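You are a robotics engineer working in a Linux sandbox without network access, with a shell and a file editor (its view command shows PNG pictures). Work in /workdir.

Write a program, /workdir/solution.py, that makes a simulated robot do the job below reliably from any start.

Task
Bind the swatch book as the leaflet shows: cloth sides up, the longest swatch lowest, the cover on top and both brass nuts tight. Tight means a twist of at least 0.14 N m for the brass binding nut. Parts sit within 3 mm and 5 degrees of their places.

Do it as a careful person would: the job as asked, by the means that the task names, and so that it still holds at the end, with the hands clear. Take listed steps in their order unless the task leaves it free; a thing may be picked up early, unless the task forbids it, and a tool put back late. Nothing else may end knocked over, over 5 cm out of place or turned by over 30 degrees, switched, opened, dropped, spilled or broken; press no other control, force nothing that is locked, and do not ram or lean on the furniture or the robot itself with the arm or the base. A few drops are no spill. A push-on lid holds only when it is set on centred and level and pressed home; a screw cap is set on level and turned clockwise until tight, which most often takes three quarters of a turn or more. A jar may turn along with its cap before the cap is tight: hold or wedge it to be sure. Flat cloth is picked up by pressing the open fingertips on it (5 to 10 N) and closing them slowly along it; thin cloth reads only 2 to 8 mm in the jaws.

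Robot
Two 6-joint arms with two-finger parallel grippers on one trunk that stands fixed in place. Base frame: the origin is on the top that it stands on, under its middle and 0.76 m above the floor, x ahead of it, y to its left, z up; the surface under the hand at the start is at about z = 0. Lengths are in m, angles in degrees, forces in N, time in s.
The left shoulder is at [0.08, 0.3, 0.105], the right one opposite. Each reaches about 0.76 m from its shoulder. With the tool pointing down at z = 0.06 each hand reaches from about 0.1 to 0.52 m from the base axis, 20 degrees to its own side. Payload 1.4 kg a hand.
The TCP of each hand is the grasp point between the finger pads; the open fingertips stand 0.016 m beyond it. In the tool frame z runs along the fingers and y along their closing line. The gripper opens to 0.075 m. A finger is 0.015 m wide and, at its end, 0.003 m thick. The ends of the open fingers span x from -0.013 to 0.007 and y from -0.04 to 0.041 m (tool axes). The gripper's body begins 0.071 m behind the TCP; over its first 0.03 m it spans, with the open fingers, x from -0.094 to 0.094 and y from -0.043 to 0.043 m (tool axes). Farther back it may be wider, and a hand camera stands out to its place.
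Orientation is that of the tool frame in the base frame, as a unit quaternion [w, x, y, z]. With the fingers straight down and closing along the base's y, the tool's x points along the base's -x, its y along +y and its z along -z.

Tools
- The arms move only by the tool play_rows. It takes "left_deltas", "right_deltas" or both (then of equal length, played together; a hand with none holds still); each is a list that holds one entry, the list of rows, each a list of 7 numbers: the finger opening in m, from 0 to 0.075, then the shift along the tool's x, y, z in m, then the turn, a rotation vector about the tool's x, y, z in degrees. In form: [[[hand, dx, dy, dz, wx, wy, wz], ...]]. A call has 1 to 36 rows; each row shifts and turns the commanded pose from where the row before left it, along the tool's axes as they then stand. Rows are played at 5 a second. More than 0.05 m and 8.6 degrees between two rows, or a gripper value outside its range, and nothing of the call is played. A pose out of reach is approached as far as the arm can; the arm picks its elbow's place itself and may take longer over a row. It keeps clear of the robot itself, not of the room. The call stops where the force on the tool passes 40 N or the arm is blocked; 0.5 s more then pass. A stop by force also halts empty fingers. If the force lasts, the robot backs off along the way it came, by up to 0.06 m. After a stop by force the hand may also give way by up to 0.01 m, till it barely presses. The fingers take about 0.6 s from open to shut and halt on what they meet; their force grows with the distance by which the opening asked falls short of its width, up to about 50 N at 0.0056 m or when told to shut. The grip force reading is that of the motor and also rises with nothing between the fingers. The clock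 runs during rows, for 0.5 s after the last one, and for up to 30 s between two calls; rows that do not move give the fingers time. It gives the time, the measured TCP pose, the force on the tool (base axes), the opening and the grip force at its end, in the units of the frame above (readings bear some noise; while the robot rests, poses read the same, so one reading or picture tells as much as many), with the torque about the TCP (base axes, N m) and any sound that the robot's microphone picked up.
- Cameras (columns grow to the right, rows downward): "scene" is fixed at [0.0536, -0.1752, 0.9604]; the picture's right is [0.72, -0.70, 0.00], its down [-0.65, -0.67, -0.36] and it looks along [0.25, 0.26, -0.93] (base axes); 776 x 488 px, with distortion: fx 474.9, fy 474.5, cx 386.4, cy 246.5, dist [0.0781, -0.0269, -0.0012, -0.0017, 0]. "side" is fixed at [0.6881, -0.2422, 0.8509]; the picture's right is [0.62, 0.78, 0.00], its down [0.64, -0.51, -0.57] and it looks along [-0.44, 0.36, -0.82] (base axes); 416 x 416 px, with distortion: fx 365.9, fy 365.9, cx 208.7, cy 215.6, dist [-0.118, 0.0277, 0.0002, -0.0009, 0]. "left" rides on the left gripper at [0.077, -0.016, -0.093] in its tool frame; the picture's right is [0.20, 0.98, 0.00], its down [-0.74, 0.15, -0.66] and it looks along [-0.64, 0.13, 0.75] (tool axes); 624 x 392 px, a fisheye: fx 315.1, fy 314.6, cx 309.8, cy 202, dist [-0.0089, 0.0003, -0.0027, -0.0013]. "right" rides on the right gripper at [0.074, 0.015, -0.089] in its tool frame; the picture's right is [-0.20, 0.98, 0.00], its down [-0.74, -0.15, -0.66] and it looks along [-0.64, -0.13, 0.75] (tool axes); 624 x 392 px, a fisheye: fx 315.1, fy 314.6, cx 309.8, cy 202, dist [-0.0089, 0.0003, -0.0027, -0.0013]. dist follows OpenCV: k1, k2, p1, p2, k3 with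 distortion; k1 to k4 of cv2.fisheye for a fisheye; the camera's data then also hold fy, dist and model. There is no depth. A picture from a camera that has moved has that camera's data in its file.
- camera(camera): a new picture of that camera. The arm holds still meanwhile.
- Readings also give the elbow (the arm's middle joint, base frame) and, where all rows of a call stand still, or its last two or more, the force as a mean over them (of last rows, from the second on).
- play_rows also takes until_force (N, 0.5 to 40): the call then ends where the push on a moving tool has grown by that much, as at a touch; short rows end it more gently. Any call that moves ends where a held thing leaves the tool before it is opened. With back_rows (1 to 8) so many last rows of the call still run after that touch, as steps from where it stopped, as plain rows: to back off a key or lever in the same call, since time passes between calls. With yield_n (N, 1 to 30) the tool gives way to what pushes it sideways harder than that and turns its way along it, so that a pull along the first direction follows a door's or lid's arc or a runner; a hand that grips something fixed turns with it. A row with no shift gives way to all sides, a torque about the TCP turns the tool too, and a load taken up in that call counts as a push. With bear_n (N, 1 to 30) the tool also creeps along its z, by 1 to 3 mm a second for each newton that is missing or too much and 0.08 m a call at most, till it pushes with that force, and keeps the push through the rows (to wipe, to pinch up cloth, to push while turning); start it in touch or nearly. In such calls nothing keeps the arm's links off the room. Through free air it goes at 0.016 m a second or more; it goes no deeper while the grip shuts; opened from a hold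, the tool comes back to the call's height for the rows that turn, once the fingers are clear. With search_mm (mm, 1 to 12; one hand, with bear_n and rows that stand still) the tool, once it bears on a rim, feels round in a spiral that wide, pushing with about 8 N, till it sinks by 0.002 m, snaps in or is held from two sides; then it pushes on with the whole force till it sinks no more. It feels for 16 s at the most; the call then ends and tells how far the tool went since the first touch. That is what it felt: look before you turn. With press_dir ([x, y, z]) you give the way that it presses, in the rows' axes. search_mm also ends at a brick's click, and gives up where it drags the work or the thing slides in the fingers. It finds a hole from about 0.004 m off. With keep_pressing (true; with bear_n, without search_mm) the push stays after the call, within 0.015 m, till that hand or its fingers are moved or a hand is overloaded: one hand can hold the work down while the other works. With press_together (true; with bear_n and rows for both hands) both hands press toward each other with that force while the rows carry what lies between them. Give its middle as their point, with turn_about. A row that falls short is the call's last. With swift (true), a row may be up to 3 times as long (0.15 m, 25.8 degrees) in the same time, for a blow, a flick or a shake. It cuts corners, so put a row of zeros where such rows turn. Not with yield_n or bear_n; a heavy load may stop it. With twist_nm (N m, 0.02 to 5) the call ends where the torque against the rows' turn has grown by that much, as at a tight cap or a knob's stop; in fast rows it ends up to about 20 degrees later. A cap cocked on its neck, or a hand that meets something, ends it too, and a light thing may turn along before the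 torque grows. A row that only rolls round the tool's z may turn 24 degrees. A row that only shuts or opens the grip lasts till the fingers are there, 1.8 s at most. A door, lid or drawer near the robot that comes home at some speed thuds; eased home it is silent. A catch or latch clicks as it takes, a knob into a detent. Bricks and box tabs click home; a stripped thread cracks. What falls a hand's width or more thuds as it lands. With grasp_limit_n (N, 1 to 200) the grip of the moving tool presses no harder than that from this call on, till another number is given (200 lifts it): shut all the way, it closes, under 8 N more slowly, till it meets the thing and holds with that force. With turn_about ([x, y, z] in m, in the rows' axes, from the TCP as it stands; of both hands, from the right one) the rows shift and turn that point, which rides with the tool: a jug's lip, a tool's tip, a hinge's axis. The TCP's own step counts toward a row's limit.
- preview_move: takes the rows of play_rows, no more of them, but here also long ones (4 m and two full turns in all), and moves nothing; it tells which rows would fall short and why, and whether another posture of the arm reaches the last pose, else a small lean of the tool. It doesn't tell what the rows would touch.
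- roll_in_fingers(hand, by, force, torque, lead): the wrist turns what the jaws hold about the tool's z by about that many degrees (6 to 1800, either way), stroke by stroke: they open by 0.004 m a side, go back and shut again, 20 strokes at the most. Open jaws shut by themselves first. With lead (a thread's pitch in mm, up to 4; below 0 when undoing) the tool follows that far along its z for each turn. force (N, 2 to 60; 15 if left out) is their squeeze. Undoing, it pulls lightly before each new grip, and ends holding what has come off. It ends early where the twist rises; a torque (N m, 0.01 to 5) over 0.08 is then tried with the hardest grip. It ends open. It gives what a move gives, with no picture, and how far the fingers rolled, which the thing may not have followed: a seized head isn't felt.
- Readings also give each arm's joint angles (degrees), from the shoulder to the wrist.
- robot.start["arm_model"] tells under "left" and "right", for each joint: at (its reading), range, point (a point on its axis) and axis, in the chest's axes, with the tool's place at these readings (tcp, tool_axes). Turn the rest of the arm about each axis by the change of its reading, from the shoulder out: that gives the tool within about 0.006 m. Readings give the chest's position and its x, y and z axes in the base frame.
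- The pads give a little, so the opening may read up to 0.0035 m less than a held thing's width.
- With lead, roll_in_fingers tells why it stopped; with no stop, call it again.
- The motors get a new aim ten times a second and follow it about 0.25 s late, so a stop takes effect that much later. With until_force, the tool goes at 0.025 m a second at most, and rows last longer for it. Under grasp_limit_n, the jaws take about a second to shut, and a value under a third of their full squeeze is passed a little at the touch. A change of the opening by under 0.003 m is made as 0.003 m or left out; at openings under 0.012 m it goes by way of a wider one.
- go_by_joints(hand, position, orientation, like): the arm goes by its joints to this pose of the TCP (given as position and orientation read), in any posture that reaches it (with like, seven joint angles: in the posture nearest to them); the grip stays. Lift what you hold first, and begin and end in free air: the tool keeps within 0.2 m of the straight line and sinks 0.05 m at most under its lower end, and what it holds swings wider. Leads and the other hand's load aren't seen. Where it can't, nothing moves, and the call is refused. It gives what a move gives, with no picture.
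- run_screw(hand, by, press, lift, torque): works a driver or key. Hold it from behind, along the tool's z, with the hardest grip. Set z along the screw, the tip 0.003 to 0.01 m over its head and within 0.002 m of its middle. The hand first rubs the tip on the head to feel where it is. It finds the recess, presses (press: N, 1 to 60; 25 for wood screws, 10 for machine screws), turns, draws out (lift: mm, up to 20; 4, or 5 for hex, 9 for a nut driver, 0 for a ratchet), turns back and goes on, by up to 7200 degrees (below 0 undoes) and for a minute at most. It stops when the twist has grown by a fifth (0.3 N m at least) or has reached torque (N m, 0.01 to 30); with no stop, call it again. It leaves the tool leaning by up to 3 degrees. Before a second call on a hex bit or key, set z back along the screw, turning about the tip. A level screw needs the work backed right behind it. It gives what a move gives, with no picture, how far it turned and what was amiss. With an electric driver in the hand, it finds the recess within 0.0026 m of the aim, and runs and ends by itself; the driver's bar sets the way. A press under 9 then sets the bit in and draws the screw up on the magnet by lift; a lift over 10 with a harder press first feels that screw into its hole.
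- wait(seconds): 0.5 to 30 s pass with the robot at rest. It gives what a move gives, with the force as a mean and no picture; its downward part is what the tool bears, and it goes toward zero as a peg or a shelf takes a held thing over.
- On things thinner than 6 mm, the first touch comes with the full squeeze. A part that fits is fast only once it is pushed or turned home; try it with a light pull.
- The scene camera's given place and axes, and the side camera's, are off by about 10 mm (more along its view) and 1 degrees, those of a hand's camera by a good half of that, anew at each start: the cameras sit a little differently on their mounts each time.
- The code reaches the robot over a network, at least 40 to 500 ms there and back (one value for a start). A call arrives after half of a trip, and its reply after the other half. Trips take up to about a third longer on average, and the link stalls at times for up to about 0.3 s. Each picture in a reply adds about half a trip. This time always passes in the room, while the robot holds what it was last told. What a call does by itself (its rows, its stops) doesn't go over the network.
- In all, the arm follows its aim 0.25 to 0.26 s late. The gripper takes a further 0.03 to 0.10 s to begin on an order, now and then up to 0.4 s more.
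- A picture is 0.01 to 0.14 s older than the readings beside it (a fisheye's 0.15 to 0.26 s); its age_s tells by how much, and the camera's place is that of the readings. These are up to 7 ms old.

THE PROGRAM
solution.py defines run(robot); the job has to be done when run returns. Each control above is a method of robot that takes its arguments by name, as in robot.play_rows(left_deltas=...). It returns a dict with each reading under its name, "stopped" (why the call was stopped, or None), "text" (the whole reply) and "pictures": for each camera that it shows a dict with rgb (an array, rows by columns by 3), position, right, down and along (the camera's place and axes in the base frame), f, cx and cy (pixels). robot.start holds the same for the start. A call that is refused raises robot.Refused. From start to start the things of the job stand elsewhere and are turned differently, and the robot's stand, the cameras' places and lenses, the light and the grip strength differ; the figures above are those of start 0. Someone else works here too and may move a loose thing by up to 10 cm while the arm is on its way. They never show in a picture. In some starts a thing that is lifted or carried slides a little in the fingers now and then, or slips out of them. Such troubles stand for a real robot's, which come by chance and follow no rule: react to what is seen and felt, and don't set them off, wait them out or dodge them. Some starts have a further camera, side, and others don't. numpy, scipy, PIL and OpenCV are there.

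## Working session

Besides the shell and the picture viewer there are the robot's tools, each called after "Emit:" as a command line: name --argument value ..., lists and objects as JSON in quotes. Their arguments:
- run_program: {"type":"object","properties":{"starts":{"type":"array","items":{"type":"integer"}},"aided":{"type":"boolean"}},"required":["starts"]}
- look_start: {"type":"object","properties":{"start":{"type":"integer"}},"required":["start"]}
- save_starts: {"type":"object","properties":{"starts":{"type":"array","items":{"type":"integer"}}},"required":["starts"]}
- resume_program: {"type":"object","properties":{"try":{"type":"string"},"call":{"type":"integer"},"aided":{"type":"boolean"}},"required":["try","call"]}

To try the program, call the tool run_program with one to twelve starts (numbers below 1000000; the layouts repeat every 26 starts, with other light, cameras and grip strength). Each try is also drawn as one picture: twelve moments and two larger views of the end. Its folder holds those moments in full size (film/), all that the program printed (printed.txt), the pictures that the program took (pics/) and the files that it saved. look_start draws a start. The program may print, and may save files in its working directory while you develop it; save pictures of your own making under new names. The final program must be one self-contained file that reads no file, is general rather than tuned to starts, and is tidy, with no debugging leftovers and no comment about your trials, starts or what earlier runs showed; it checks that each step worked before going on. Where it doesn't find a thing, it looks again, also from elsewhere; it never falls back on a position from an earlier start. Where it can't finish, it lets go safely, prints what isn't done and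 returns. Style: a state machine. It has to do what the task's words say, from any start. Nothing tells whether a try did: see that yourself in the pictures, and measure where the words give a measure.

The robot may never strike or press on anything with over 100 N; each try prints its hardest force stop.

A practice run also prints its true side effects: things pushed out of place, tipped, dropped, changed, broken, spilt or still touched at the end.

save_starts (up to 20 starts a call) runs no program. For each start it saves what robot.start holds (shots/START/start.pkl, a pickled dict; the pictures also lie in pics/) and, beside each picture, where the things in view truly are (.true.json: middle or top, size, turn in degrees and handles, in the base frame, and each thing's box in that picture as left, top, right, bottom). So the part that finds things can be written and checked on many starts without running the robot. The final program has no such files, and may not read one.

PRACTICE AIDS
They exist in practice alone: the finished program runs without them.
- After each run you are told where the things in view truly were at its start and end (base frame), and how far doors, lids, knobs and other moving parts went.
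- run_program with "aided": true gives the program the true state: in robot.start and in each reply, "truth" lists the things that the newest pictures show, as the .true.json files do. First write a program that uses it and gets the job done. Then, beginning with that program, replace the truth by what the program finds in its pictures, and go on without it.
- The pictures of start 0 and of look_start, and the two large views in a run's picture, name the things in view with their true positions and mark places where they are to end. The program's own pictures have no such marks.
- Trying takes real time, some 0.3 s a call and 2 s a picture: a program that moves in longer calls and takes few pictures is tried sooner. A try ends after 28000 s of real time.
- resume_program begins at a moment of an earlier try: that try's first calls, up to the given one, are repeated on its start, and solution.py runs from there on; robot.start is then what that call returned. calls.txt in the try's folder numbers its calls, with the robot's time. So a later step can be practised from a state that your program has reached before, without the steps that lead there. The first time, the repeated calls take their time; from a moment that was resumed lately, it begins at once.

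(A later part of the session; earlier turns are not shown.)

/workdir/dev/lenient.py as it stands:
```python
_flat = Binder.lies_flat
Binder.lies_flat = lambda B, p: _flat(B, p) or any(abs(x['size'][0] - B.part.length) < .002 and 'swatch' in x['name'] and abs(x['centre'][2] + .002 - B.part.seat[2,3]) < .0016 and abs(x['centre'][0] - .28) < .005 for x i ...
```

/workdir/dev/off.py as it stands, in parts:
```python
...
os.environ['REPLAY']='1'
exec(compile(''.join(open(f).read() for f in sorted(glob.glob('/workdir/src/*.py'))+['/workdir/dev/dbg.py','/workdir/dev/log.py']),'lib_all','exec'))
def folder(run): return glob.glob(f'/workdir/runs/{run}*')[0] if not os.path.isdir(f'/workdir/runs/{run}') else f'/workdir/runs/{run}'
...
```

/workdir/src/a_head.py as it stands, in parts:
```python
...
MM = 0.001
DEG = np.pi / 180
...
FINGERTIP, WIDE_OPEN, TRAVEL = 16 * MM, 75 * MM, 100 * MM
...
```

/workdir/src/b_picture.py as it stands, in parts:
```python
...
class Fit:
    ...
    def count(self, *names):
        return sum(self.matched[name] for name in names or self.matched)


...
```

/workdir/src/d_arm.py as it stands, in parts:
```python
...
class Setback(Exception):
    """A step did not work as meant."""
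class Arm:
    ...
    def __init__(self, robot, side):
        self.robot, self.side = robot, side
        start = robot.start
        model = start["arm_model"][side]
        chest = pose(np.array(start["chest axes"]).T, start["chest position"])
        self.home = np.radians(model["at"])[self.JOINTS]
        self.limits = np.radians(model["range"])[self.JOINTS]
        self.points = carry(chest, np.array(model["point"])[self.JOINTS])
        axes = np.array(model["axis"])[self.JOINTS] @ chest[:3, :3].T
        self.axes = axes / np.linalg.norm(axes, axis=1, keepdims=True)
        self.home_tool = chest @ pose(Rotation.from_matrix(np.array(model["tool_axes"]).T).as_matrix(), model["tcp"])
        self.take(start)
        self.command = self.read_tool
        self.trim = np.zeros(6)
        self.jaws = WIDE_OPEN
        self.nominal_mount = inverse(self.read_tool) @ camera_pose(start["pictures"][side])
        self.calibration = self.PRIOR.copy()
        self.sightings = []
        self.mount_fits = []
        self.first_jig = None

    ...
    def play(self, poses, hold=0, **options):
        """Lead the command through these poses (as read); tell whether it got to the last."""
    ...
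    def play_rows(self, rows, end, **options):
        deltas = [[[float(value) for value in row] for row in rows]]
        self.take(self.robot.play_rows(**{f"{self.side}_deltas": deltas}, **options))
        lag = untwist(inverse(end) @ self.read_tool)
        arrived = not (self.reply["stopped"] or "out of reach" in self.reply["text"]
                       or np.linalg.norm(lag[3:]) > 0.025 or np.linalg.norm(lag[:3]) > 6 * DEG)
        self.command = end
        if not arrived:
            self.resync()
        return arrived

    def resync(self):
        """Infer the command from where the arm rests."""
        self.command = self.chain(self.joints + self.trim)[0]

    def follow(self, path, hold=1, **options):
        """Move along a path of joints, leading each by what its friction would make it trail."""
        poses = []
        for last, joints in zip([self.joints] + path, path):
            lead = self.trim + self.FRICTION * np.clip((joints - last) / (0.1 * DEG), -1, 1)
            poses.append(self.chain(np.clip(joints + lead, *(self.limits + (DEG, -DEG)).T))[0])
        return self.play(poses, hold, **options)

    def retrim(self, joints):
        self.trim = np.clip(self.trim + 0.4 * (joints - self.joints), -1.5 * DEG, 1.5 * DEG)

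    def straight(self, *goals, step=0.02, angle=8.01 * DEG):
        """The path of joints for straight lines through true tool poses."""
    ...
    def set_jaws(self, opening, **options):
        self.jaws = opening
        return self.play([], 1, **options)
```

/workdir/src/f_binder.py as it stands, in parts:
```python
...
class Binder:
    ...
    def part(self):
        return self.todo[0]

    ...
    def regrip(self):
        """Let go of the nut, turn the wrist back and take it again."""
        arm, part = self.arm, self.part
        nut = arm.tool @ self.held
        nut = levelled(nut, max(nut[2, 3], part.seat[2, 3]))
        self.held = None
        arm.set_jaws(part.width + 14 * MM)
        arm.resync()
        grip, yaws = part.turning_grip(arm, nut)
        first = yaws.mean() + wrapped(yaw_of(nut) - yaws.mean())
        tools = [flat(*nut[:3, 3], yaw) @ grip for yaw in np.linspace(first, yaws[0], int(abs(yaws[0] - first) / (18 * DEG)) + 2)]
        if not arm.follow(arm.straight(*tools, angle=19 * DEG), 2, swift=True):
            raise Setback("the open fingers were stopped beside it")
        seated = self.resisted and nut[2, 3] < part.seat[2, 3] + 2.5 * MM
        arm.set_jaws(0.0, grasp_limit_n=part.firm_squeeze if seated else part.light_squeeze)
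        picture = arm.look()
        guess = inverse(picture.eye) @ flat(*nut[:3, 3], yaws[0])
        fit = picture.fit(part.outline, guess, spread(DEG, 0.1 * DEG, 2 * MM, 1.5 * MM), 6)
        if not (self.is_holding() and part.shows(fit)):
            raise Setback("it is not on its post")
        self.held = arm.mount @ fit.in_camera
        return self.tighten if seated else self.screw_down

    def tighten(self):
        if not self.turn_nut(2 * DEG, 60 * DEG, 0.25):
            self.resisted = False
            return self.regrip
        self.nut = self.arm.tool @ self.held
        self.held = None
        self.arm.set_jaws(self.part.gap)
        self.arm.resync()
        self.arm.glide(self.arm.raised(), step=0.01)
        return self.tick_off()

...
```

```bash
cd /workdir; cat > dev/ed.py <<'E'
def sub(path, old, new, count=1):
    s=open(path).read(); assert s.count(old)==count,(path,old,s.count(old)); open(path,'w').write(s.replace(old,new))
A,P,C,D,E_,F,L='src/a_head.py','src/b_picture.py','src/c_find.py','src/d_arm.py','src/e_parts.py','src/f_binder.py','dev/log.py'
def between(path, start, end, new):
    s=open(path).read(); i=s.index(start); j=s.index(end,i+1); open(path,'w').write(s[:i]+new+s[j:])
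E
python3 - <<'E'
exec(open('/workdir/dev/ed.py').read())
sub(D,'''        arrived = not (self.reply["stopped"] or "out of reach" in self.reply["text"]
                       or np.linalg.norm(lag[3:]) > 0.025 or np.linalg.norm(lag[:3]) > 6 * DEG)
        self.command = end
        if not arrived:
            self.resync()
        return arrived
''','''        self.stopped = bool(self.reply["stopped"] or "out of reach" in self.reply["text"]
                            or np.linalg.norm(lag[3:]) > 0.025 or np.linalg.norm(lag[:3]) > 6 * DEG)
        self.command = end
        if self.stopped:
            self.resync()
        return not self.stopped
''')
sub(D,'''        self.jaws = WIDE_OPEN
        self.nominal''','''        self.jaws = WIDE_OPEN
        self.stopped = False
        self.nominal''')
sub(D,'''        return self.play([], 1, **options)
''','''        return self.play([], 1, **options)

    def let_go(self, opening):
        strained = self.stopped
        self.set_jaws(opening)
        if strained:
            self.resync()
''')
sub(F,'''        arm.set_jaws(part.width + 14 * MM)
        arm.resync()
''','''        arm.let_go(part.width + 14 * MM)
''')
sub(F,'''        self.arm.set_jaws(self.part.gap)
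        self.arm.resync()
''','''        self.arm.let_go(self.part.gap)
''')
sub(F,'''        arm.set_jaws(self.part.gap)
        arm.resync()
''','''        arm.let_go(self.part.gap)
''')
sub(F,'''        if not arm.follow(arm.straight(*tools, angle=19 * DEG), 2, swift=True):
            raise Setback("the open fingers were stopped beside it")
''','''        path = arm.straight(*tools, angle=19 * DEG)
        if not arm.follow(path, 2, swift=True):
            raise Setback("the open fingers were stopped beside it")
        arm.retrim(path[-1])
''')
E
./build.sh dev/dbg.py dev/log.py dev/lenient.py
```

```text
1506 solution.py
```

Emit:
run_program --starts '[1,0,4,2,25,18]' --aided true

```text
start 1: the program ran to its end; ended at 211 s after 122 calls; force stops 0; side effects: none; picture: runs/012_start1/film.png
truly, at the start (base frame, m): blue canvas swatch middle [0.323, -0.097, 0.015], turned -74.0 degrees; beige canvas swatch middle [0.229, 0.398, 0.015], turned -89.0 degrees; green canvas swatch middle [0.484, 0.403, 0.015], turned -89.0 degrees; yellow canvas swatch middle [0.16, -0.145, 0.015], turned -74.0 degrees; red canvas swatch middle [0.314, 0.4, 0.015], turned -89.0 degrees; grey canvas swatch middle [0.404, -0.074, 0.015], turned -74.0 degrees; teal canvas swatch middle [0.241, -0.121, 0.015], turned -74.0 degrees; orange canvas swatch middle [0.399, 0.401, 0.015], turned -89.0 degrees; swatch book cover middle [0.437, 0.179, 0.015], turned -91.0 degrees; brass binding nut middle [0.17, 0.215, 0.007], turned -154.0 degrees; brass binding nut middle [0.361, 0.279, 0.007], turned -11.0 degrees; rain hood middle [0.36, -0.3, 0.016], turned 0.0 degrees; swatch rest middle [0.356, 0.401, 0.007], turned -89.0 degrees; swatch rest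 middle [0.437, 0.179, 0.007], turned -91.0 degrees; cover pole middle [0.38, -0.45, 0.099], turned 0.0 degrees; knurled hood nut middle [0.5, -0.39, 0.012], turned 0.0 degrees
truly, at the end (base frame, m): blue canvas swatch middle [0.281, 0.161, 0.013], turned -90.0 degrees; beige canvas swatch middle [0.28, 0.167, 0.017], turned -90.0 degrees; green canvas swatch middle [0.28, 0.172, 0.021], turned -91.0 degrees; yellow canvas swatch middle [0.16, -0.145, 0.015], turned -74.0 degrees; red canvas swatch middle [0.314, 0.4, 0.015], turned -89.0 degrees; grey canvas swatch middle [0.404, -0.074, 0.015], turned -74.0 degrees; teal canvas swatch middle [0.241, -0.121, 0.015], turned -74.0 degrees; orange canvas swatch middle [0.399, 0.401, 0.015], turned -89.0 degrees; swatch book cover middle [0.437, 0.179, 0.015], turned -91.0 degrees; brass binding nut middle [0.17, 0.215, 0.007], turned -154.0 degrees; brass binding nut middle [0.361, 0.279, 0.007], turned -11.0 degrees; swatch rest middle [0.356, 0.401, 0.007], turned -89.0 degrees; cracked louver middle [0.23, -0.31, 0.017], turned 0.0 degrees; rain hood middle [0.36, -0.3, 0.016], turned 0.0 degrees; cover pole middle [0.38, -0.45, 0.099], turned 0.0 degrees; scrap tray middle [0.215, -0.46, 0.014], turned 0.0 degrees
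Setback with the swatch of 142 mm: it is not where it was seen
Setback with the swatch of 142 mm: it is not where it was seen
Setback with the swatch of 142 mm: it is not where it was seen
Setback with the swatch of 142 mm: it is not where it was seen
Setback with the swatch of 142 mm: it is not where it was seen
Not done: the swatch of 142 mm, the swatch of 131 mm, the swatch of 120 mm, the swatch of 109 mm, the swatch of 98 mm, the cover, the first nut, the second nut

start 0: the program ran to its end; ended at 162 s after 104 calls; force stops 0; side effects: wj swatch beige is still touched; picture: runs/012_start0/film.png
truly, at the start (base frame, m): blue canvas swatch middle [0.349, -0.154, 0.015], turned -84.0 degrees; beige canvas swatch middle [0.205, 0.372, 0.015], turned -112.0 degrees; green canvas swatch middle [0.442, 0.278, 0.015], turned -112.0 degrees; yellow canvas swatch middle [0.18, -0.172, 0.015], turned -84.0 degrees; red canvas swatch middle [0.284, 0.341, 0.015], turned -112.0 degrees; grey canvas swatch middle [0.433, -0.145, 0.015], turned -84.0 degrees; teal canvas swatch middle [0.264, -0.163, 0.015], turned -84.0 degrees; orange canvas swatch middle [0.363, 0.31, 0.015], turned -112.0 degrees; swatch book cover middle [0.443, 0.063, 0.015], turned -102.0 degrees; brass binding nut middle [0.37, 0.063, 0.007], turned -168.0 degrees; brass binding nut middle [0.2, 0.138, 0.007], turned -106.0 degrees; swatch rest middle [0.323, 0.325, 0.007], turned -112.0 degrees; rain hood middle [0.36, -0.4, 0.016], turned 0.0 degrees; swatch rest middle [0.306, -0.158, 0.007], turned -84.0 degrees; cracked louver middle [0.23, -0.41, 0.017], turned 0.0 degrees; knurled hood nut middle [0.5, -0.49, 0.012], turned 0.0 degrees
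truly, at the end (base frame, m): blue canvas swatch middle [0.281, 0.063, 0.013], turned -90.0 degrees; beige canvas swatch middle [0.206, 0.371, 0.09], turned -111.0 degrees; green canvas swatch middle [0.442, 0.278, 0.015], turned -112.0 degrees; yellow canvas swatch middle [0.18, -0.172, 0.015], turned -84.0 degrees; red canvas swatch middle [0.284, 0.341, 0.015], turned -112.0 degrees; grey canvas swatch middle [0.433, -0.145, 0.015], turned -84.0 degrees; teal canvas swatch middle [0.264, -0.163, 0.015], turned -84.0 degrees; orange canvas swatch middle [0.363, 0.31, 0.015], turned -112.0 degrees; swatch book cover middle [0.443, 0.063, 0.015], turned -102.0 degrees; brass binding nut middle [0.37, 0.063, 0.007], turned -168.0 degrees; brass binding nut middle [0.2, 0.138, 0.007], turned -106.0 degrees; swatch rest middle [0.323, 0.325, 0.007], turned -112.0 degrees; cracked louver middle [0.23, -0.41, 0.017], turned 0.0 degrees; rain hood middle [0.36, -0.4, 0.016], turned 0.0 degrees; swatch rest middle [0.306, -0.158, 0.007], turned -84.0 degrees; swatch book back middle [0.28, 0.06, 0.031], turned -90.0 degrees
Setback with the swatch of 175 mm: it is not in the fingers as it should be
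Setback with the swatch of 164 mm: there is no free place for it
Setback with the swatch of 164 mm: there is no free place for it
Setback with the swatch of 164 mm: there is no free place for it
Setback with the swatch of 164 mm: there is no free place for it
Setback with the swatch of 164 mm: there is no free place for it
Not done: the swatch of 164 mm, the swatch of 153 mm, the swatch of 142 mm, the swatch of 131 mm, the swatch of 120 mm, the swatch of 109 mm, the swatch of 98 mm, the cover, the first nut, the second nut

start 4: the program ran to its end; ended at 102 s after 68 calls; force stops 0; side effects: none; picture: runs/012_start4/film.png
truly, at the start (base frame, m): blue canvas swatch middle [0.317, -0.173, 0.015], turned -112.0 degrees; beige canvas swatch middle [0.167, 0.321, 0.015], turned -84.0 degrees; green canvas swatch middle [0.42, 0.348, 0.015], turned -84.0 degrees; yellow canvas swatch middle [0.159, -0.109, 0.015], turned -112.0 degrees; red canvas swatch middle [0.251, 0.33, 0.015], turned -84.0 degrees; grey canvas swatch middle [0.396, -0.204, 0.015], turned -112.0 degrees; teal canvas swatch middle [0.238, -0.141, 0.015], turned -112.0 degrees; orange canvas swatch middle [0.336, 0.339, 0.015], turned -84.0 degrees; swatch book cover middle [0.439, 0.074, 0.015], turned -115.0 degrees; brass binding nut middle [0.379, 0.185, 0.007], turned -84.0 degrees; brass binding nut middle [0.473, -0.015, 0.007], turned -36.0 degrees; rain hood middle [0.36, -0.4, 0.016], turned 0.0 degrees; swatch rest middle [0.293, 0.335, 0.007], turned -84.0 degrees; swatch rest middle [0.277, -0.157, 0.007], turned -112.0 degrees; cracked louver middle [0.23, -0.41, 0.017], turned 0.0 degrees; knurled hood nut middle [0.5, -0.49, 0.012], turned 0.0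 degrees
truly, at the end (base frame, m): blue canvas swatch middle [0.28, 0.061, 0.013], turned -90.0 degrees; beige canvas swatch middle [0.167, 0.321, 0.015], turned -84.0 degrees; green canvas swatch middle [0.42, 0.348, 0.015], turned -84.0 degrees; yellow canvas swatch middle [0.159, -0.109, 0.015], turned -112.0 degrees; red canvas swatch middle [0.251, 0.33, 0.015], turned -84.0 degrees; grey canvas swatch middle [0.396, -0.204, 0.015], turned -112.0 degrees; teal canvas swatch middle [0.238, -0.141, 0.015], turned -112.0 degrees; orange canvas swatch middle [0.336, 0.339, 0.015], turned -84.0 degrees; swatch book cover middle [0.439, 0.074, 0.015], turned -115.0 degrees; brass binding nut middle [0.379, 0.185, 0.007], turned -84.0 degrees; brass binding nut middle [0.473, -0.015, 0.007], turned -36.0 degrees; swatch rest middle [0.293, 0.335, 0.007], turned -84.0 degrees; cracked louver middle [0.23, -0.41, 0.017], turned 0.0 degrees; rain hood middle [0.36, -0.4, 0.016], turned 0.0 degrees; swatch rest middle [0.277, -0.157, 0.007], turned -112.0 degrees; swatch book back middle [0.28, 0.059, 0.031], turned -90.0 degrees
Setback with the swatch of 164 mm: the left arm was stopped on its way: None
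Setback with the swatch of 164 mm: the left arm was stopped on its way: None
Setback with the swatch of 164 mm: the left arm was stopped on its way: None
Setback with the swatch of 164 mm: the left arm was stopped: None
Setback with the swatch of 164 mm: the left arm was stopped: None
Not done: the swatch of 164 mm, the swatch of 153 mm, the swatch of 142 mm, the swatch of 131 mm, the swatch of 120 mm, the swatch of 109 mm, the swatch of 98 mm, the cover, the first nut, the second nut

start 2: the program ran to its end; ended at 424 s after 312 calls; force stops 1, the hardest at 45 N; side effects: wj book nut1 is still touched; picture: runs/012_start2/film.png
truly, at the start (base frame, m): blue canvas swatch middle [0.314, -0.108, 0.015], turned -87.0 degrees; beige canvas swatch middle [0.172, 0.369, 0.015], turned -89.0 degrees; green canvas swatch middle [0.427, 0.373, 0.015], turned -89.0 degrees; yellow canvas swatch middle [0.144, -0.115, 0.015], turned -87.0 degrees; red canvas swatch middle [0.257, 0.37, 0.015], turned -89.0 degrees; grey canvas swatch middle [0.399, -0.104, 0.015], turned -87.0 degrees; teal canvas swatch middle [0.229, -0.112, 0.015], turned -87.0 degrees; orange canvas swatch middle [0.342, 0.371, 0.015], turned -89.0 degrees; swatch book cover middle [0.436, 0.123, 0.015], turned -106.0 degrees; brass binding nut middle [0.441, -0.012, 0.007], turned 2.0 degrees; brass binding nut middle [0.415, 0.205, 0.007], turned -3.0 degrees; rain hood middle [0.36, -0.3, 0.016], turned 0.0 degrees; swatch rest middle [0.299, 0.371, 0.007], turned -89.0 degrees; cover pole middle [0.38, -0.45, 0.099], turned 0.0 degrees; knurled hood nut middle [0.5, -0.39, 0.012], turned 0.0 degrees; cracked louver middle [0.23, -0.31, 0.017], turned 0.0 degrees
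truly, at the end (base frame, m): blue canvas swatch middle [0.28, 0.162, 0.013], turned -91.0 degrees; beige canvas swatch middle [0.28, 0.168, 0.017], turned -90.0 degrees; green canvas swatch middle [0.281, 0.172, 0.021], turned -89.0 degrees; yellow canvas swatch middle [0.281, 0.178, 0.025], turned -90.0 degrees; red canvas swatch middle [0.28, 0.184, 0.029], turned -90.0 degrees; grey canvas swatch middle [0.281, 0.189, 0.033], turned -90.0 degrees; teal canvas swatch middle [0.281, 0.194, 0.037], turned -90.0 degrees; orange canvas swatch middle [0.282, 0.2, 0.041], turned -90.0 degrees; swatch book cover middle [0.282, 0.205, 0.045], turned -90.0 degrees; brass binding nut middle [0.441, -0.012, 0.007], turned 2.0 degrees; brass binding nut middle [0.393, 0.223, 0.09], turned -101.0 degrees; swatch rest middle [0.436, 0.123, 0.007], turned -106.0 degrees; swatch book back middle [0.281, 0.159, 0.031], turned -90.0 degrees; swatch rest middle [0.299, 0.371, 0.007], turned -89.0 degrees; cracked louver middle [0.23, -0.31, 0.017], turned 0.0 degrees; swatch book leaflet middle [0.639, 0.244, 0.133], turned -97.0 degrees
Setback with the cover: it is not in the fingers as it should be
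Setback with the first nut: it is not in the fingers as it should be
Setback with the first nut: it is not in the fingers as it should be
Setback with the first nut: the left arm was stopped on its way: stopped in row 18 (left hand): the force on the tool passed its limit at 45 N (the readings are from after the stop); the commanded pose is now the measured one
Setback with the first nut: the left arm was stopped on its way: None
Setback with the first nut: it is not in the fingers as it should be
Not done: the first nut, the second nut

start 25: the program ran to its end; ended at 1131 s after 561 calls; force stops 0; side effects: none; picture: runs/012_start25/film.png
truly, at the start (base frame, m): blue canvas swatch middle [0.36, -0.219, 0.015], turned -91.0 degrees; beige canvas swatch middle [0.209, 0.238, 0.015], turned -70.0 degrees; green canvas swatch middle [0.448, 0.326, 0.015], turned -70.0 degrees; yellow canvas swatch middle [0.19, -0.218, 0.015], turned -91.0 degrees; red canvas swatch middle [0.288, 0.268, 0.015], turned -70.0 degrees; grey canvas swatch middle [0.445, -0.22, 0.015], turned -91.0 degrees; teal canvas swatch middle [0.275, -0.218, 0.015], turned -91.0 degrees; orange canvas swatch middle [0.368, 0.297, 0.015], turned -70.0 degrees; swatch book cover middle [0.393, -0.035, 0.015], turned -94.0 degrees; brass binding nut middle [0.391, 0.158, 0.007], turned 124.0 degrees; brass binding nut middle [0.36, 0.087, 0.007], turned 88.0 degrees; swatch rest middle [0.328, 0.282, 0.007], turned -70.0 degrees; swatch rest middle [0.317, -0.219, 0.007], turned -91.0 degrees; swatch rest middle [0.393, -0.035, 0.007], turned -94.0 degrees; rain hood middle [0.36, -0.45, 0.016], turned 0.0 degrees; swatch book back middle [0.28, 0.01, 0.031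], turned -90.0 degrees
truly, at the end (base frame, m): blue canvas swatch middle [0.281, 0.012, 0.013], turned -91.0 degrees; beige canvas swatch middle [0.281, 0.017, 0.017], turned -90.0 degrees; green canvas swatch middle [0.28, 0.023, 0.021], turned -91.0 degrees; yellow canvas swatch middle [0.281, 0.028, 0.025], turned -91.0 degrees; red canvas swatch middle [0.281, 0.034, 0.029], turned -90.0 degrees; grey canvas swatch middle [0.28, 0.039, 0.033], turned -91.0 degrees; teal canvas swatch middle [0.281, 0.045, 0.037], turned -91.0 degrees; orange canvas swatch middle [0.281, 0.05, 0.041], turned -91.0 degrees; swatch book cover middle [0.28, 0.056, 0.045], turned -92.0 degrees; brass binding nut middle [0.281, 0.086, 0.054], turned 81.0 degrees; brass binding nut middle [0.277, 0.051, 0.054], turned 103.0 degrees; swatch book back middle [0.28, 0.009, 0.031], turned -91.0 degrees; swatch rest middle [0.393, -0.035, 0.007], turned -94.0 degrees; swatch rest middle [0.328, 0.282, 0.007], turned -70.0 degrees; swatch rest middle [0.317, -0.219, 0.007], turned -91.0 degrees; cracked louver middle [0.23, -0.46, 0.017], turned 0.0 degrees
Setback with the first nut: it is not on its post
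Setback with the first nut: it is not in the fingers as it should be
Setback with the first nut: it is not on its post
Setback with the first nut: it is not where it was seen
Setback with the first nut: it is not where it was seen
Not done: the first nut, the second nut

start 18: the program ran to its end; ended at 243 s after 139 calls; force stops 0; side effects: none; picture: runs/012_start18/film.png
truly, at the start (base frame, m): blue canvas swatch middle [0.301, -0.103, 0.015], turned -105.0 degrees; beige canvas swatch middle [0.166, 0.386, 0.015], turned -91.0 degrees; green canvas swatch middle [0.421, 0.383, 0.015], turned -91.0 degrees; yellow canvas swatch middle [0.137, -0.06, 0.015], turned -105.0 degrees; red canvas swatch middle [0.251, 0.385, 0.015], turned -91.0 degrees; grey canvas swatch middle [0.383, -0.124, 0.015], turned -105.0 degrees; teal canvas swatch middle [0.219, -0.082, 0.015], turned -105.0 degrees; orange canvas swatch middle [0.336, 0.384, 0.015], turned -91.0 degrees; swatch book cover middle [0.427, 0.204, 0.015], turned -89.0 degrees; brass binding nut middle [0.184, 0.208, 0.007], turned 9.0 degrees; brass binding nut middle [0.483, -0.15, 0.007], turned 104.0 degrees; rain hood middle [0.36, -0.3, 0.016], turned 0.0 degrees; swatch rest middle [0.427, 0.204, 0.007], turned -89.0 degrees; swatch rest middle [0.293, 0.385, 0.007], turned -91.0 degrees; cover pole middle [0.38, -0.45, 0.099], turned 0.0 degrees; knurled hood nut middle [0.5, -0.39, 0.012], turned 0.0 degrees
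truly, at the end (base frame, m): blue canvas swatch middle [0.279, 0.163, 0.013], turned -90.0 degrees; beige canvas swatch middle [0.278, 0.167, 0.017], turned -90.0 degrees; green canvas swatch middle [0.279, 0.174, 0.021], turned -90.0 degrees; yellow canvas swatch middle [0.137, -0.06, 0.015], turned -105.0 degrees; red canvas swatch middle [0.251, 0.385, 0.015], turned -91.0 degrees; grey canvas swatch middle [0.383, -0.124, 0.015], turned -105.0 degrees; teal canvas swatch middle [0.219, -0.082, 0.015], turned -105.0 degrees; orange canvas swatch middle [0.336, 0.384, 0.015], turned -91.0 degrees; swatch book cover middle [0.427, 0.204, 0.015], turned -89.0 degrees; brass binding nut middle [0.184, 0.208, 0.007], turned 9.0 degrees; brass binding nut middle [0.483, -0.15, 0.007], turned 104.0 degrees; swatch rest middle [0.26, -0.092, 0.007], turned -105.0 degrees; cracked louver middle [0.23, -0.31, 0.017], turned 0.0 degrees; rain hood middle [0.36, -0.3, 0.016], turned 0.0 degrees; swatch book back middle [0.279, 0.16, 0.031], turned -90.0 degrees; cover pole middle [0.38, -0.45, 0.099], turned 0.0 degrees
Setback with the swatch of 142 mm: it is not where it was seen
Setback with the swatch of 142 mm: it is not where it was seen
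Setback with the swatch of 142 mm: it is not where it was seen
Setback with the swatch of 142 mm: it is not where it was seen
Setback with the swatch of 142 mm: it is not where it was seen
Not done: the swatch of 142 mm, the swatch of 131 mm, the swatch of 120 mm, the swatch of 109 mm, the swatch of 98 mm, the cover, the first nut, the second nut
```

```bash
cd /workdir; grep -v "^    seen $" runs/012_start1/log.txt | sed -n '/\[3\]/,$p' | head -24 | cut -c1-220; echo ----; grep -v "^    seen $" runs/012_start18/log.txt | sed -n '/\[3\]/,$p' | head -14 | cut -c1-220; echo ---- 4; sed -n '/\[1\]/,$p' runs/012_start4/log.txt | head -16 | cut -c1-420
```

```text
 150.8 #86 choose [3] left
    plan left (149.4 -109.3 17.2 yaw -73.5 tilt 0.5 -0.2) S 8 
 150.8 #86 approach [3] left
    seen 118@(388,-47,20,-73)
  SETBACK it is not where it was seen
 155.3 #88 recover [3] left
 158.0 #91 choose [3] left
 158.0 #91 survey [3] left
    seen 141@(152,-109,18,-73)
 161.7 #93 choose [3] left
    plan left (152.4 -108.8 17.0 yaw -72.8 tilt 0.0 0.0) S 8 
 161.7 #93 approach [3] left
    seen 117@(387,-47,20,-73)
  SETBACK it is not where it was seen
 165.5 #95 recover [3] left
 168.3 #98 choose [3] left
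 168.3 #98 survey [3] left
    seen 141@(151,-108,19,-73)
 171.8 #100 choose [3] left
    plan left (151.4 -108.3 17.0 yaw -73.0 tilt 0.0 0.0) S 8 
 171.8 #100 approach [3] left
  SETBACK it is not where it was seen
 175.5 #102 recover [3] left
 178.3 #105 choose [3] left
----
 172.2 #97 choose [3] left
    plan left (149.0 -28.0 17.6 yaw -103.6 tilt 0.4 0.3) S 0 
 172.2 #97 approach [3] left
    seen 120@(387,-101,19,-104)
  SETBACK it is not where it was seen
 175.8 #99 recover [3] left
    seen 142@(146,-28,19,-105) 118@(384,-100,21,-104)
 178.1 #102 choose [3] left
    plan left (146.2 -27.8 19.1 yaw -104.5 tilt 1.2 0.2) S 0 
 178.1 #102 approach [3] left
  SETBACK it is not where it was seen
 180.1 #104 recover [3] left
    seen 142@(147,-28,19,-104)
 182.5 #107 choose [3] left
---- 4
  78.1 #46 choose [1] right
    plan left (161.9 365.6 17.0 yaw -82.8 tilt 0.0 0.0) S 0 
  78.1 #46 approach [1] right
    ! 48 play_rows {} left hand out of reach, approached as far as the arm can: row 16 (row 16: the arm would meet the robot's body; short by 0.004 m and 2.0 degrees)
  SETBACK the left arm was stopped on its way: None
  85.8 #48 recover [1] left
    seen 162@(162,366,14,-84) 96@(329,354,14,-84) 146@(400,391,18,-83)
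  87.6 #51 choose [1] left
    plan left (162.4 365.9 13.7 yaw -83.6 tilt 1.9 0.2) S 0 
  87.6 #51 approach [1] left
    ! 52 play_rows {} left hand out of reach, approached as far as the arm can: row 2 (row 2: the arm would meet the robot's body; short by 0.004 m and 2.0 degrees)
  SETBACK the left arm was stopped on its way: None
  89.1 #52 recover [1] left
    seen 161@(162,366,13,-84) 126@(246,360,14,-84) 146@(401,390,15,-84)
  90.9 #55 choose [1] left
    plan left (161.8 365.8 13.0 yaw -83.5 tilt 1.5 0.3) S 0 
```

```bash
cd /workdir; grep -v "^    seen $" runs/012_start0/log.txt | sed -n '/grasp/,$p' | head -48 | cut -c1-230; echo; grep -h "flat " runs/012*/log.txt | cut -c1-190
```

```text
  50.3 #24 grasp [0] right
    measure (353.2 -151.6 14.8 yaw -85.1 tilt 0.0 0.0) spine:14/18 near:42/47 far:47/50 hole 0:15/20 hole 1:17/20 end:2/2 TRUE(349 -154 15 yaw -84 tilt 0)
  59.0 #29 line_up [0] right
    held [mid 51: 50.3 0.3 0.1 | 0.1 -0.3 -0.2] at [216.0 69.3 75.9 | -0.1 -0.1 6.0] spine:18/18 near:30/31 far:40/40 hole 0:8/20 hole 1:14/20 end:3/3 op 54.4 TRUE(348 -154 88 yaw -84 tilt 0)
    held [mid 51: 50.2 0.3 0.1 | -0.1 -0.2 -0.2] at [0.5 49.9 57.6 | -0.6 -0.2 -0.1] spine:15/18 near:29/31 far:34/40 hole 0:18/20 hole 1:20/20 end:3/3 op 54.4 TRUE(332 62 74 yaw -90 tilt 0)
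    book (284.1 114.1 0.0 yaw -91.0 tilt 0.0 0.0) back [1.5 -0.3 0.0 | 0.0 0.0 -0.1] inner:37/37 outer:35/35 post 0:3/3 post 1:32/32
  64.1 #33 thread [0] right
    held [mid 51: 50.2 0.3 0.1 | -0.2 -0.3 -0.2] at [-0.4 0.2 48.1 | -0.4 -0.4 0.1] spine:18/18 near:31/31 far:38/40 hole 0:14/20 hole 1:20/20 end:3/3 op 54.4 TRUE(281 59 62 yaw -90 tilt 1)
    settled [0.0 0.0 1.1 | -0.3 0.3 -0.0] trim [-0.02 -0.46  0.45 -0.38  0.07  0.07]
    held [mid 51: 50.2 0.2 0.0 | 0.0 0.2 -0.2] at [-0.7 0.8 46.0 | 0.3 0.9 -0.0] spine:18/18 near:31/31 far:38/40 hole 0:13/20 hole 1:19/20 end:3/3 op 54.4 TRUE(281 59 59 yaw -90 tilt 1)
    held [mid 51: 50.4 0.3 0.0 | 0.1 0.4 -0.2] at [0.4 1.0 53.7 | 0.4 0.8 -0.2] spine:17/18 near:31/31 far:40/40 hole 0:15/20 hole 1:18/20 end:3/3 op 54.4 TRUE(281 59 67 yaw -90 tilt 1)
    settled [0.4 -0.3 0.1 | -0.0 0.1 0.1] trim [ 0.02  0.01  0.02 -0.06 -0.01  0.03]
    held [mid 51: 50.3 0.2 -0.1 | 0.4 0.8 -0.2] at [-1.4 1.0 45.4 | 0.5 0.7 -0.1] spine:18/18 near:31/31 far:40/40 hole 0:16/20 hole 1:14/20 end:3/3 op 54.4 TRUE(282 60 59 yaw -90 tilt 1)
    held [mid 51: 50.4 0.2 -0.1 | 0.4 1.0 -0.2] at [-0.2 1.2 55.3 | 0.3 0.4 -0.0] spine:16/18 near:30/30 far:39/40 hole 0:20/20 hole 1:17/20 end:3/3 op 54.4 TRUE(282 60 69 yaw -90 tilt 0)
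    settled [-0.2 -0.1 -0.7 | 0.0 -0.0 -0.0] trim [ 0.01 -0.03  0.36 -0.23 -0.03  0.02]
  SETBACK it is not in the fingers as it should be
  90.8 #56 recover [0] right
  92.8 #57 set_down [0] right
    held [mid 51: 50.1 0.3 -6.4 | 0.3 4.5 -0.3] at [0.9 0.5 73.7 | 0.3 4.3 -0.2] spine:17/18 near:31/32 far:40/42 hole 0:9/20 hole 1:15/20 end:1/1 op 54.0 TRUE(281 59 84 yaw -90 tilt 4)
    held [mid 51: 49.7 0.3 -6.4 | 0.1 4.3 -0.3] at [43.8 -118.7 63.3 | -0.1 -0.3 0.3] spine:18/18 near:27/31 far:42/42 hole 0:8/20 hole 1:12/20 end:0/2 op 54.0 TRUE(163 15 73 yaw -90 tilt 1)
    seen 90@(448,70,20,-104) nan@(165,71,6,-90)
 103.3 #65 choose [0] right
    plan left (165.9 70.5 4.0 yaw -91.0 tilt 0.0 0.0) S 0 
 103.3 #65 approach [0] right
    seen 175@(168,66,4,-90)
    measure (168.6 15.3 2.3 yaw -89.6 tilt 0.0 0.0) spine:18/18 near:45/50 far:30/50 hole 0:18/20 hole 1:19/20 end:13/14 TRUE(163 13 2 yaw -90 tilt 0)
    plan left (168.2 65.8 4.3 yaw -89.6 tilt 0.0 0.0) S 0 
 112.5 #68 grasp [0] left
    measure (168.3 13.4 2.4 yaw -89.3 tilt 0.0 0.0) spine:0/0 near:34/43 far:33/48 hole 0:0/0 hole 1:17/20 end:13/14 TRUE(163 13 2 yaw -90 tilt 0)
 121.3 #73 line_up [0] left
    held [mid 51: 50.4 0.0 -3.0 | -0.1 -0.2 0.2] at [49.0 -118.9 70.9 | -0.4 0.0 0.3] spine:0/0 near:30/30 far:37/40 hole 0:0/1 hole 1:16/20 end:12/14 op 54.0 TRUE(161 13 83 yaw -90 tilt 0)
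    held [mid 51: 50.0 0.1 -2.8 | -0.6 0.1 0.2] at [-0.5 -50.6 60.6 | -0.7 0.3 -0.3] spine:0/0 near:29/31 far:38/41 hole 0:0/0 hole 1:15/20 end:12/14 op 54.0 TRUE(229 62 74 yaw -90 tilt 0)
    book (285.6 115.1 0.0 yaw -89.5 tilt 0.0 0.0) back [0.3 0.1 0.0 | 0.0 0.0 -0.2] inner:34/35 outer:35/35 post 0:18/24 post 1:21/24
 125.1 #77 thread [0] left
    held [mid 51: 50.3 0.0 -3.0 | 0.0 -0.1 0.2] at [1.4 -0.2 52.5 | 0.4 -0.5 -0.0] spine:0/0 near:29/30 far:39/41 hole 0:0/0 hole 1:16/20 end:12/14 op 54.0 TRUE(279 61 66 yaw -90 tilt 1)
    settled [-0.1 -0.0 0.3 | 0.1 0.1 0.2] trim [ 0.06 -0.08 -0.14  0.11  0.04  0.25]
    held [mid 51: 50.2 0.1 -2.9 | -0.6 -0.0 0.2] at [0.3 0.4 42.9 | -0.5 -0.2 -0.0] spine:0/0 near:30/30 far:35/41 hole 0:0/0 hole 1:17/20 end:12/14 op 54.0 TRUE(280 62 57 yaw -90 tilt 0)
 132.6 #83 lay_down [0] left
 137.5 #86 inspect [0] left
    book (285.7 115.4 0.0 yaw -89.5 tilt 0.0 0.0) back [-0.6 0.7 0.0 | 0.0 0.0 0.1] inner:7/7 outer:105/110 post 0:26/32 post 1:27/32
    flat True spine:17/18 near:26/50 far:50/50 hole 0:16/20 hole 1:14/20 end:12/14 [-0.5 0.3 0.0 | -0.0 -0.2 -0.2] TRUE(281 63 13 yaw -90 tilt 0)
    DONE the swatch of 175 mm
 139.9 #88 choose [1] left
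    plan left (221.8 417.2 17.0 yaw -111.4 tilt 0.0 0.0) R 0 via (164.6 325.0 4.0 yaw -89.5 tilt 0.0 0.0)
 139.9 #88 approach [1] left
    seen 98@(372,326,11,-111) 163@(224,416,15,-111)
    measure (209.6 374.9 14.8 yaw -110.8 tilt 0.0 0.0) spine:18/18 near:47/47 far:45/47 hole 0:16/20 hole 1:17/20 end:14/14 TRUE(205 372 15 yaw -112 tilt 0)
    plan left (225.6 416.9 16.8 yaw -110.8 tilt 0.0 0.0) R 0 via (164.6 325.0 4.0 yaw -89.4 tilt 0.0 0.0)

    flat True spine:17/18 near:26/50 far:50/50 hole 0:16/20 hole 1:14/20 end:12/14 [-0.5 0.3 0.0 | -0.0 -0.2 -0.2] TRUE(281 63 13 yaw -90 tilt 0)
    flat True spine:18/18 near:28/50 far:50/50 hole 0:14/20 hole 1:13/20 end:11/14 [-0.2 0.0 0.5 | 0.1 0.2 0.0] TRUE(280 161 13 yaw -90 tilt 0)
    flat True spine:12/18 near:43/47 far:46/47 hole 0:16/20 hole 1:18/20 end:14/14 [0.5 -0.6 -0.2 | 0.0 -0.1 0.0] TRUE(280 167 17 yaw -90 tilt 0)
    flat True spine:18/18 near:27/44 far:44/44 hole 0:12/20 hole 1:16/20 end:11/14 [0.6 -0.3 0.2 | 0.0 0.2 -0.4] TRUE(280 172 21 yaw -91 tilt 0)
    flat True spine:18/18 near:39/50 far:50/50 hole 0:16/20 hole 1:13/20 end:13/14 [-0.8 -0.2 0.4 | 0.0 0.2 0.3] TRUE(281 163 13 yaw -90 tilt 0)
    flat True spine:10/18 near:46/47 far:47/47 hole 0:15/20 hole 1:18/20 end:13/14 [1.2 -0.8 -0.1 | 0.0 -0.1 -0.2] TRUE(279 167 17 yaw -90 tilt 0)
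    flat True spine:17/18 near:44/44 far:44/44 hole 0:13/20 hole 1:14/20 end:8/14 [-0.4 -0.3 -0.0 | -0.0 0.1 0.1] TRUE(279 174 21 yaw -90 tilt 0)
    flat True spine:18/18 near:46/50 far:15/50 hole 0:13/20 hole 1:16/20 end:14/14 [-0.4 -0.5 0.2 | 0.1 0.4 -0.2] TRUE(279 163 13 yaw -90 tilt 0)
    flat True spine:10/18 near:39/47 far:46/47 hole 0:17/20 hole 1:17/20 end:14/14 [-0.6 -0.7 0.1 | -0.0 0.4 0.2] TRUE(279 169 17 yaw -90 tilt 0)
    flat True spine:18/18 near:44/44 far:42/44 hole 0:12/20 hole 1:12/20 end:9/14 [1.0 -0.1 -0.3 | -0.1 0.2 0.8] TRUE(279 173 21 yaw -89 tilt 0)
    flat True spine:17/18 near:41/41 far:41/41 hole 0:18/20 hole 1:14/20 end:10/14 [0.1 0.1 -0.3 | -0.1 0.0 0.1] TRUE(279 179 25 yaw -90 tilt 0)
    flat True spine:18/18 near:37/37 far:37/37 hole 0:13/20 hole 1:17/20 end:9/14 [-0.2 -0.9 -0.6 | -0.1 0.2 0.4] TRUE(278 186 29 yaw -90 tilt 0)
    flat True spine:16/18 near:33/34 far:34/34 hole 0:13/20 hole 1:19/20 end:10/14 [0.7 0.2 -0.2 | -0.1 0.1 0.5] TRUE(280 190 33 yaw -90 tilt 0)
    flat True spine:18/18 near:31/31 far:31/31 hole 0:15/20 hole 1:15/20 end:11/14 [1.0 -0.2 -0.2 | -0.1 0.1 -0.1] TRUE(279 195 37 yaw -90 tilt 0)
    flat True spine:18/18 near:23/28 far:27/28 hole 0:12/20 hole 1:11/20 end:12/14 [0.8 0.2 -0.5 | -0.1 0.1 0.5] TRUE(280 201 41 yaw -90 tilt 0)
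    flat False spine:18/18 near:25/25 far:22/25 hole 0:7/20 hole 1:5/20 end:14/14 [-1.9 0.2 -0.6 | -0.1 0.1 0.2] TRUE(279 208 45 yaw -90 tilt 0)
    flat True spine:17/18 near:17/50 far:49/50 hole 0:13/20 hole 1:17/20 end:14/14 [0.9 0.7 -0.0 | 0.1 -0.2 -0.1] TRUE(280 14 13 yaw -90 tilt 0)
    flat True spine:17/18 near:47/47 far:46/47 hole 0:12/20 hole 1:16/20 end:13/14 [-0.1 0.6 0.2 | 0.0 0.0 -0.1] TRUE(281 19 17 yaw -90 tilt 0)
    flat True spine:18/18 near:33/44 far:44/44 hole 0:13/20 hole 1:11/20 end:12/14 [0.4 0.6 -0.1 | -0.0 0.1 -0.5] TRUE(281 24 21 yaw -90 tilt 0)
    flat True spine:17/18 near:41/41 far:41/41 hole 0:18/20 hole 1:15/20 end:13/14 [1.3 0.3 0.2 | -0.0 0.1 -0.4] TRUE(281 30 25 yaw -90 tilt 0)
    flat True spine:18/18 near:36/37 far:37/37 hole 0:12/20 hole 1:14/20 end:13/14 [-0.3 0.4 -0.3 | -0.1 0.0 0.6] TRUE(282 36 29 yaw -90 tilt 0)
    flat True spine:16/18 near:34/34 far:34/34 hole 0:17/20 hole 1:13/20 end:6/14 [1.0 0.2 0.1 | -0.0 0.1 -0.4] TRUE(281 40 33 yaw -90 tilt 0)
    flat True spine:16/18 near:28/31 far:31/31 hole 0:14/20 hole 1:16/20 end:14/14 [0.3 0.4 0.2 | 0.0 -0.1 -0.1] TRUE(282 46 37 yaw -90 tilt 0)
    flat True spine:18/18 near:20/28 far:28/28 hole 0:14/20 hole 1:18/20 end:10/14 [0.5 -1.0 -0.1 | -0.0 0.0 0.1] TRUE(280 52 41 yaw -90 tilt 0)
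    flat True spine:17/18 near:25/25 far:23/25 hole 0:14/20 hole 1:12/20 end:8/14 [0.6 -0.8 -0.2 | -0.0 -0.0 -1.1] TRUE(280 57 45 yaw -90 tilt 0)
    flat True spine:16/18 near:26/50 far:50/50 hole 0:13/20 hole 1:11/20 end:8/14 [1.2 0.1 0.2 | 0.1 -0.6 -0.4] TRUE(280 61 13 yaw -90 tilt 0)
```

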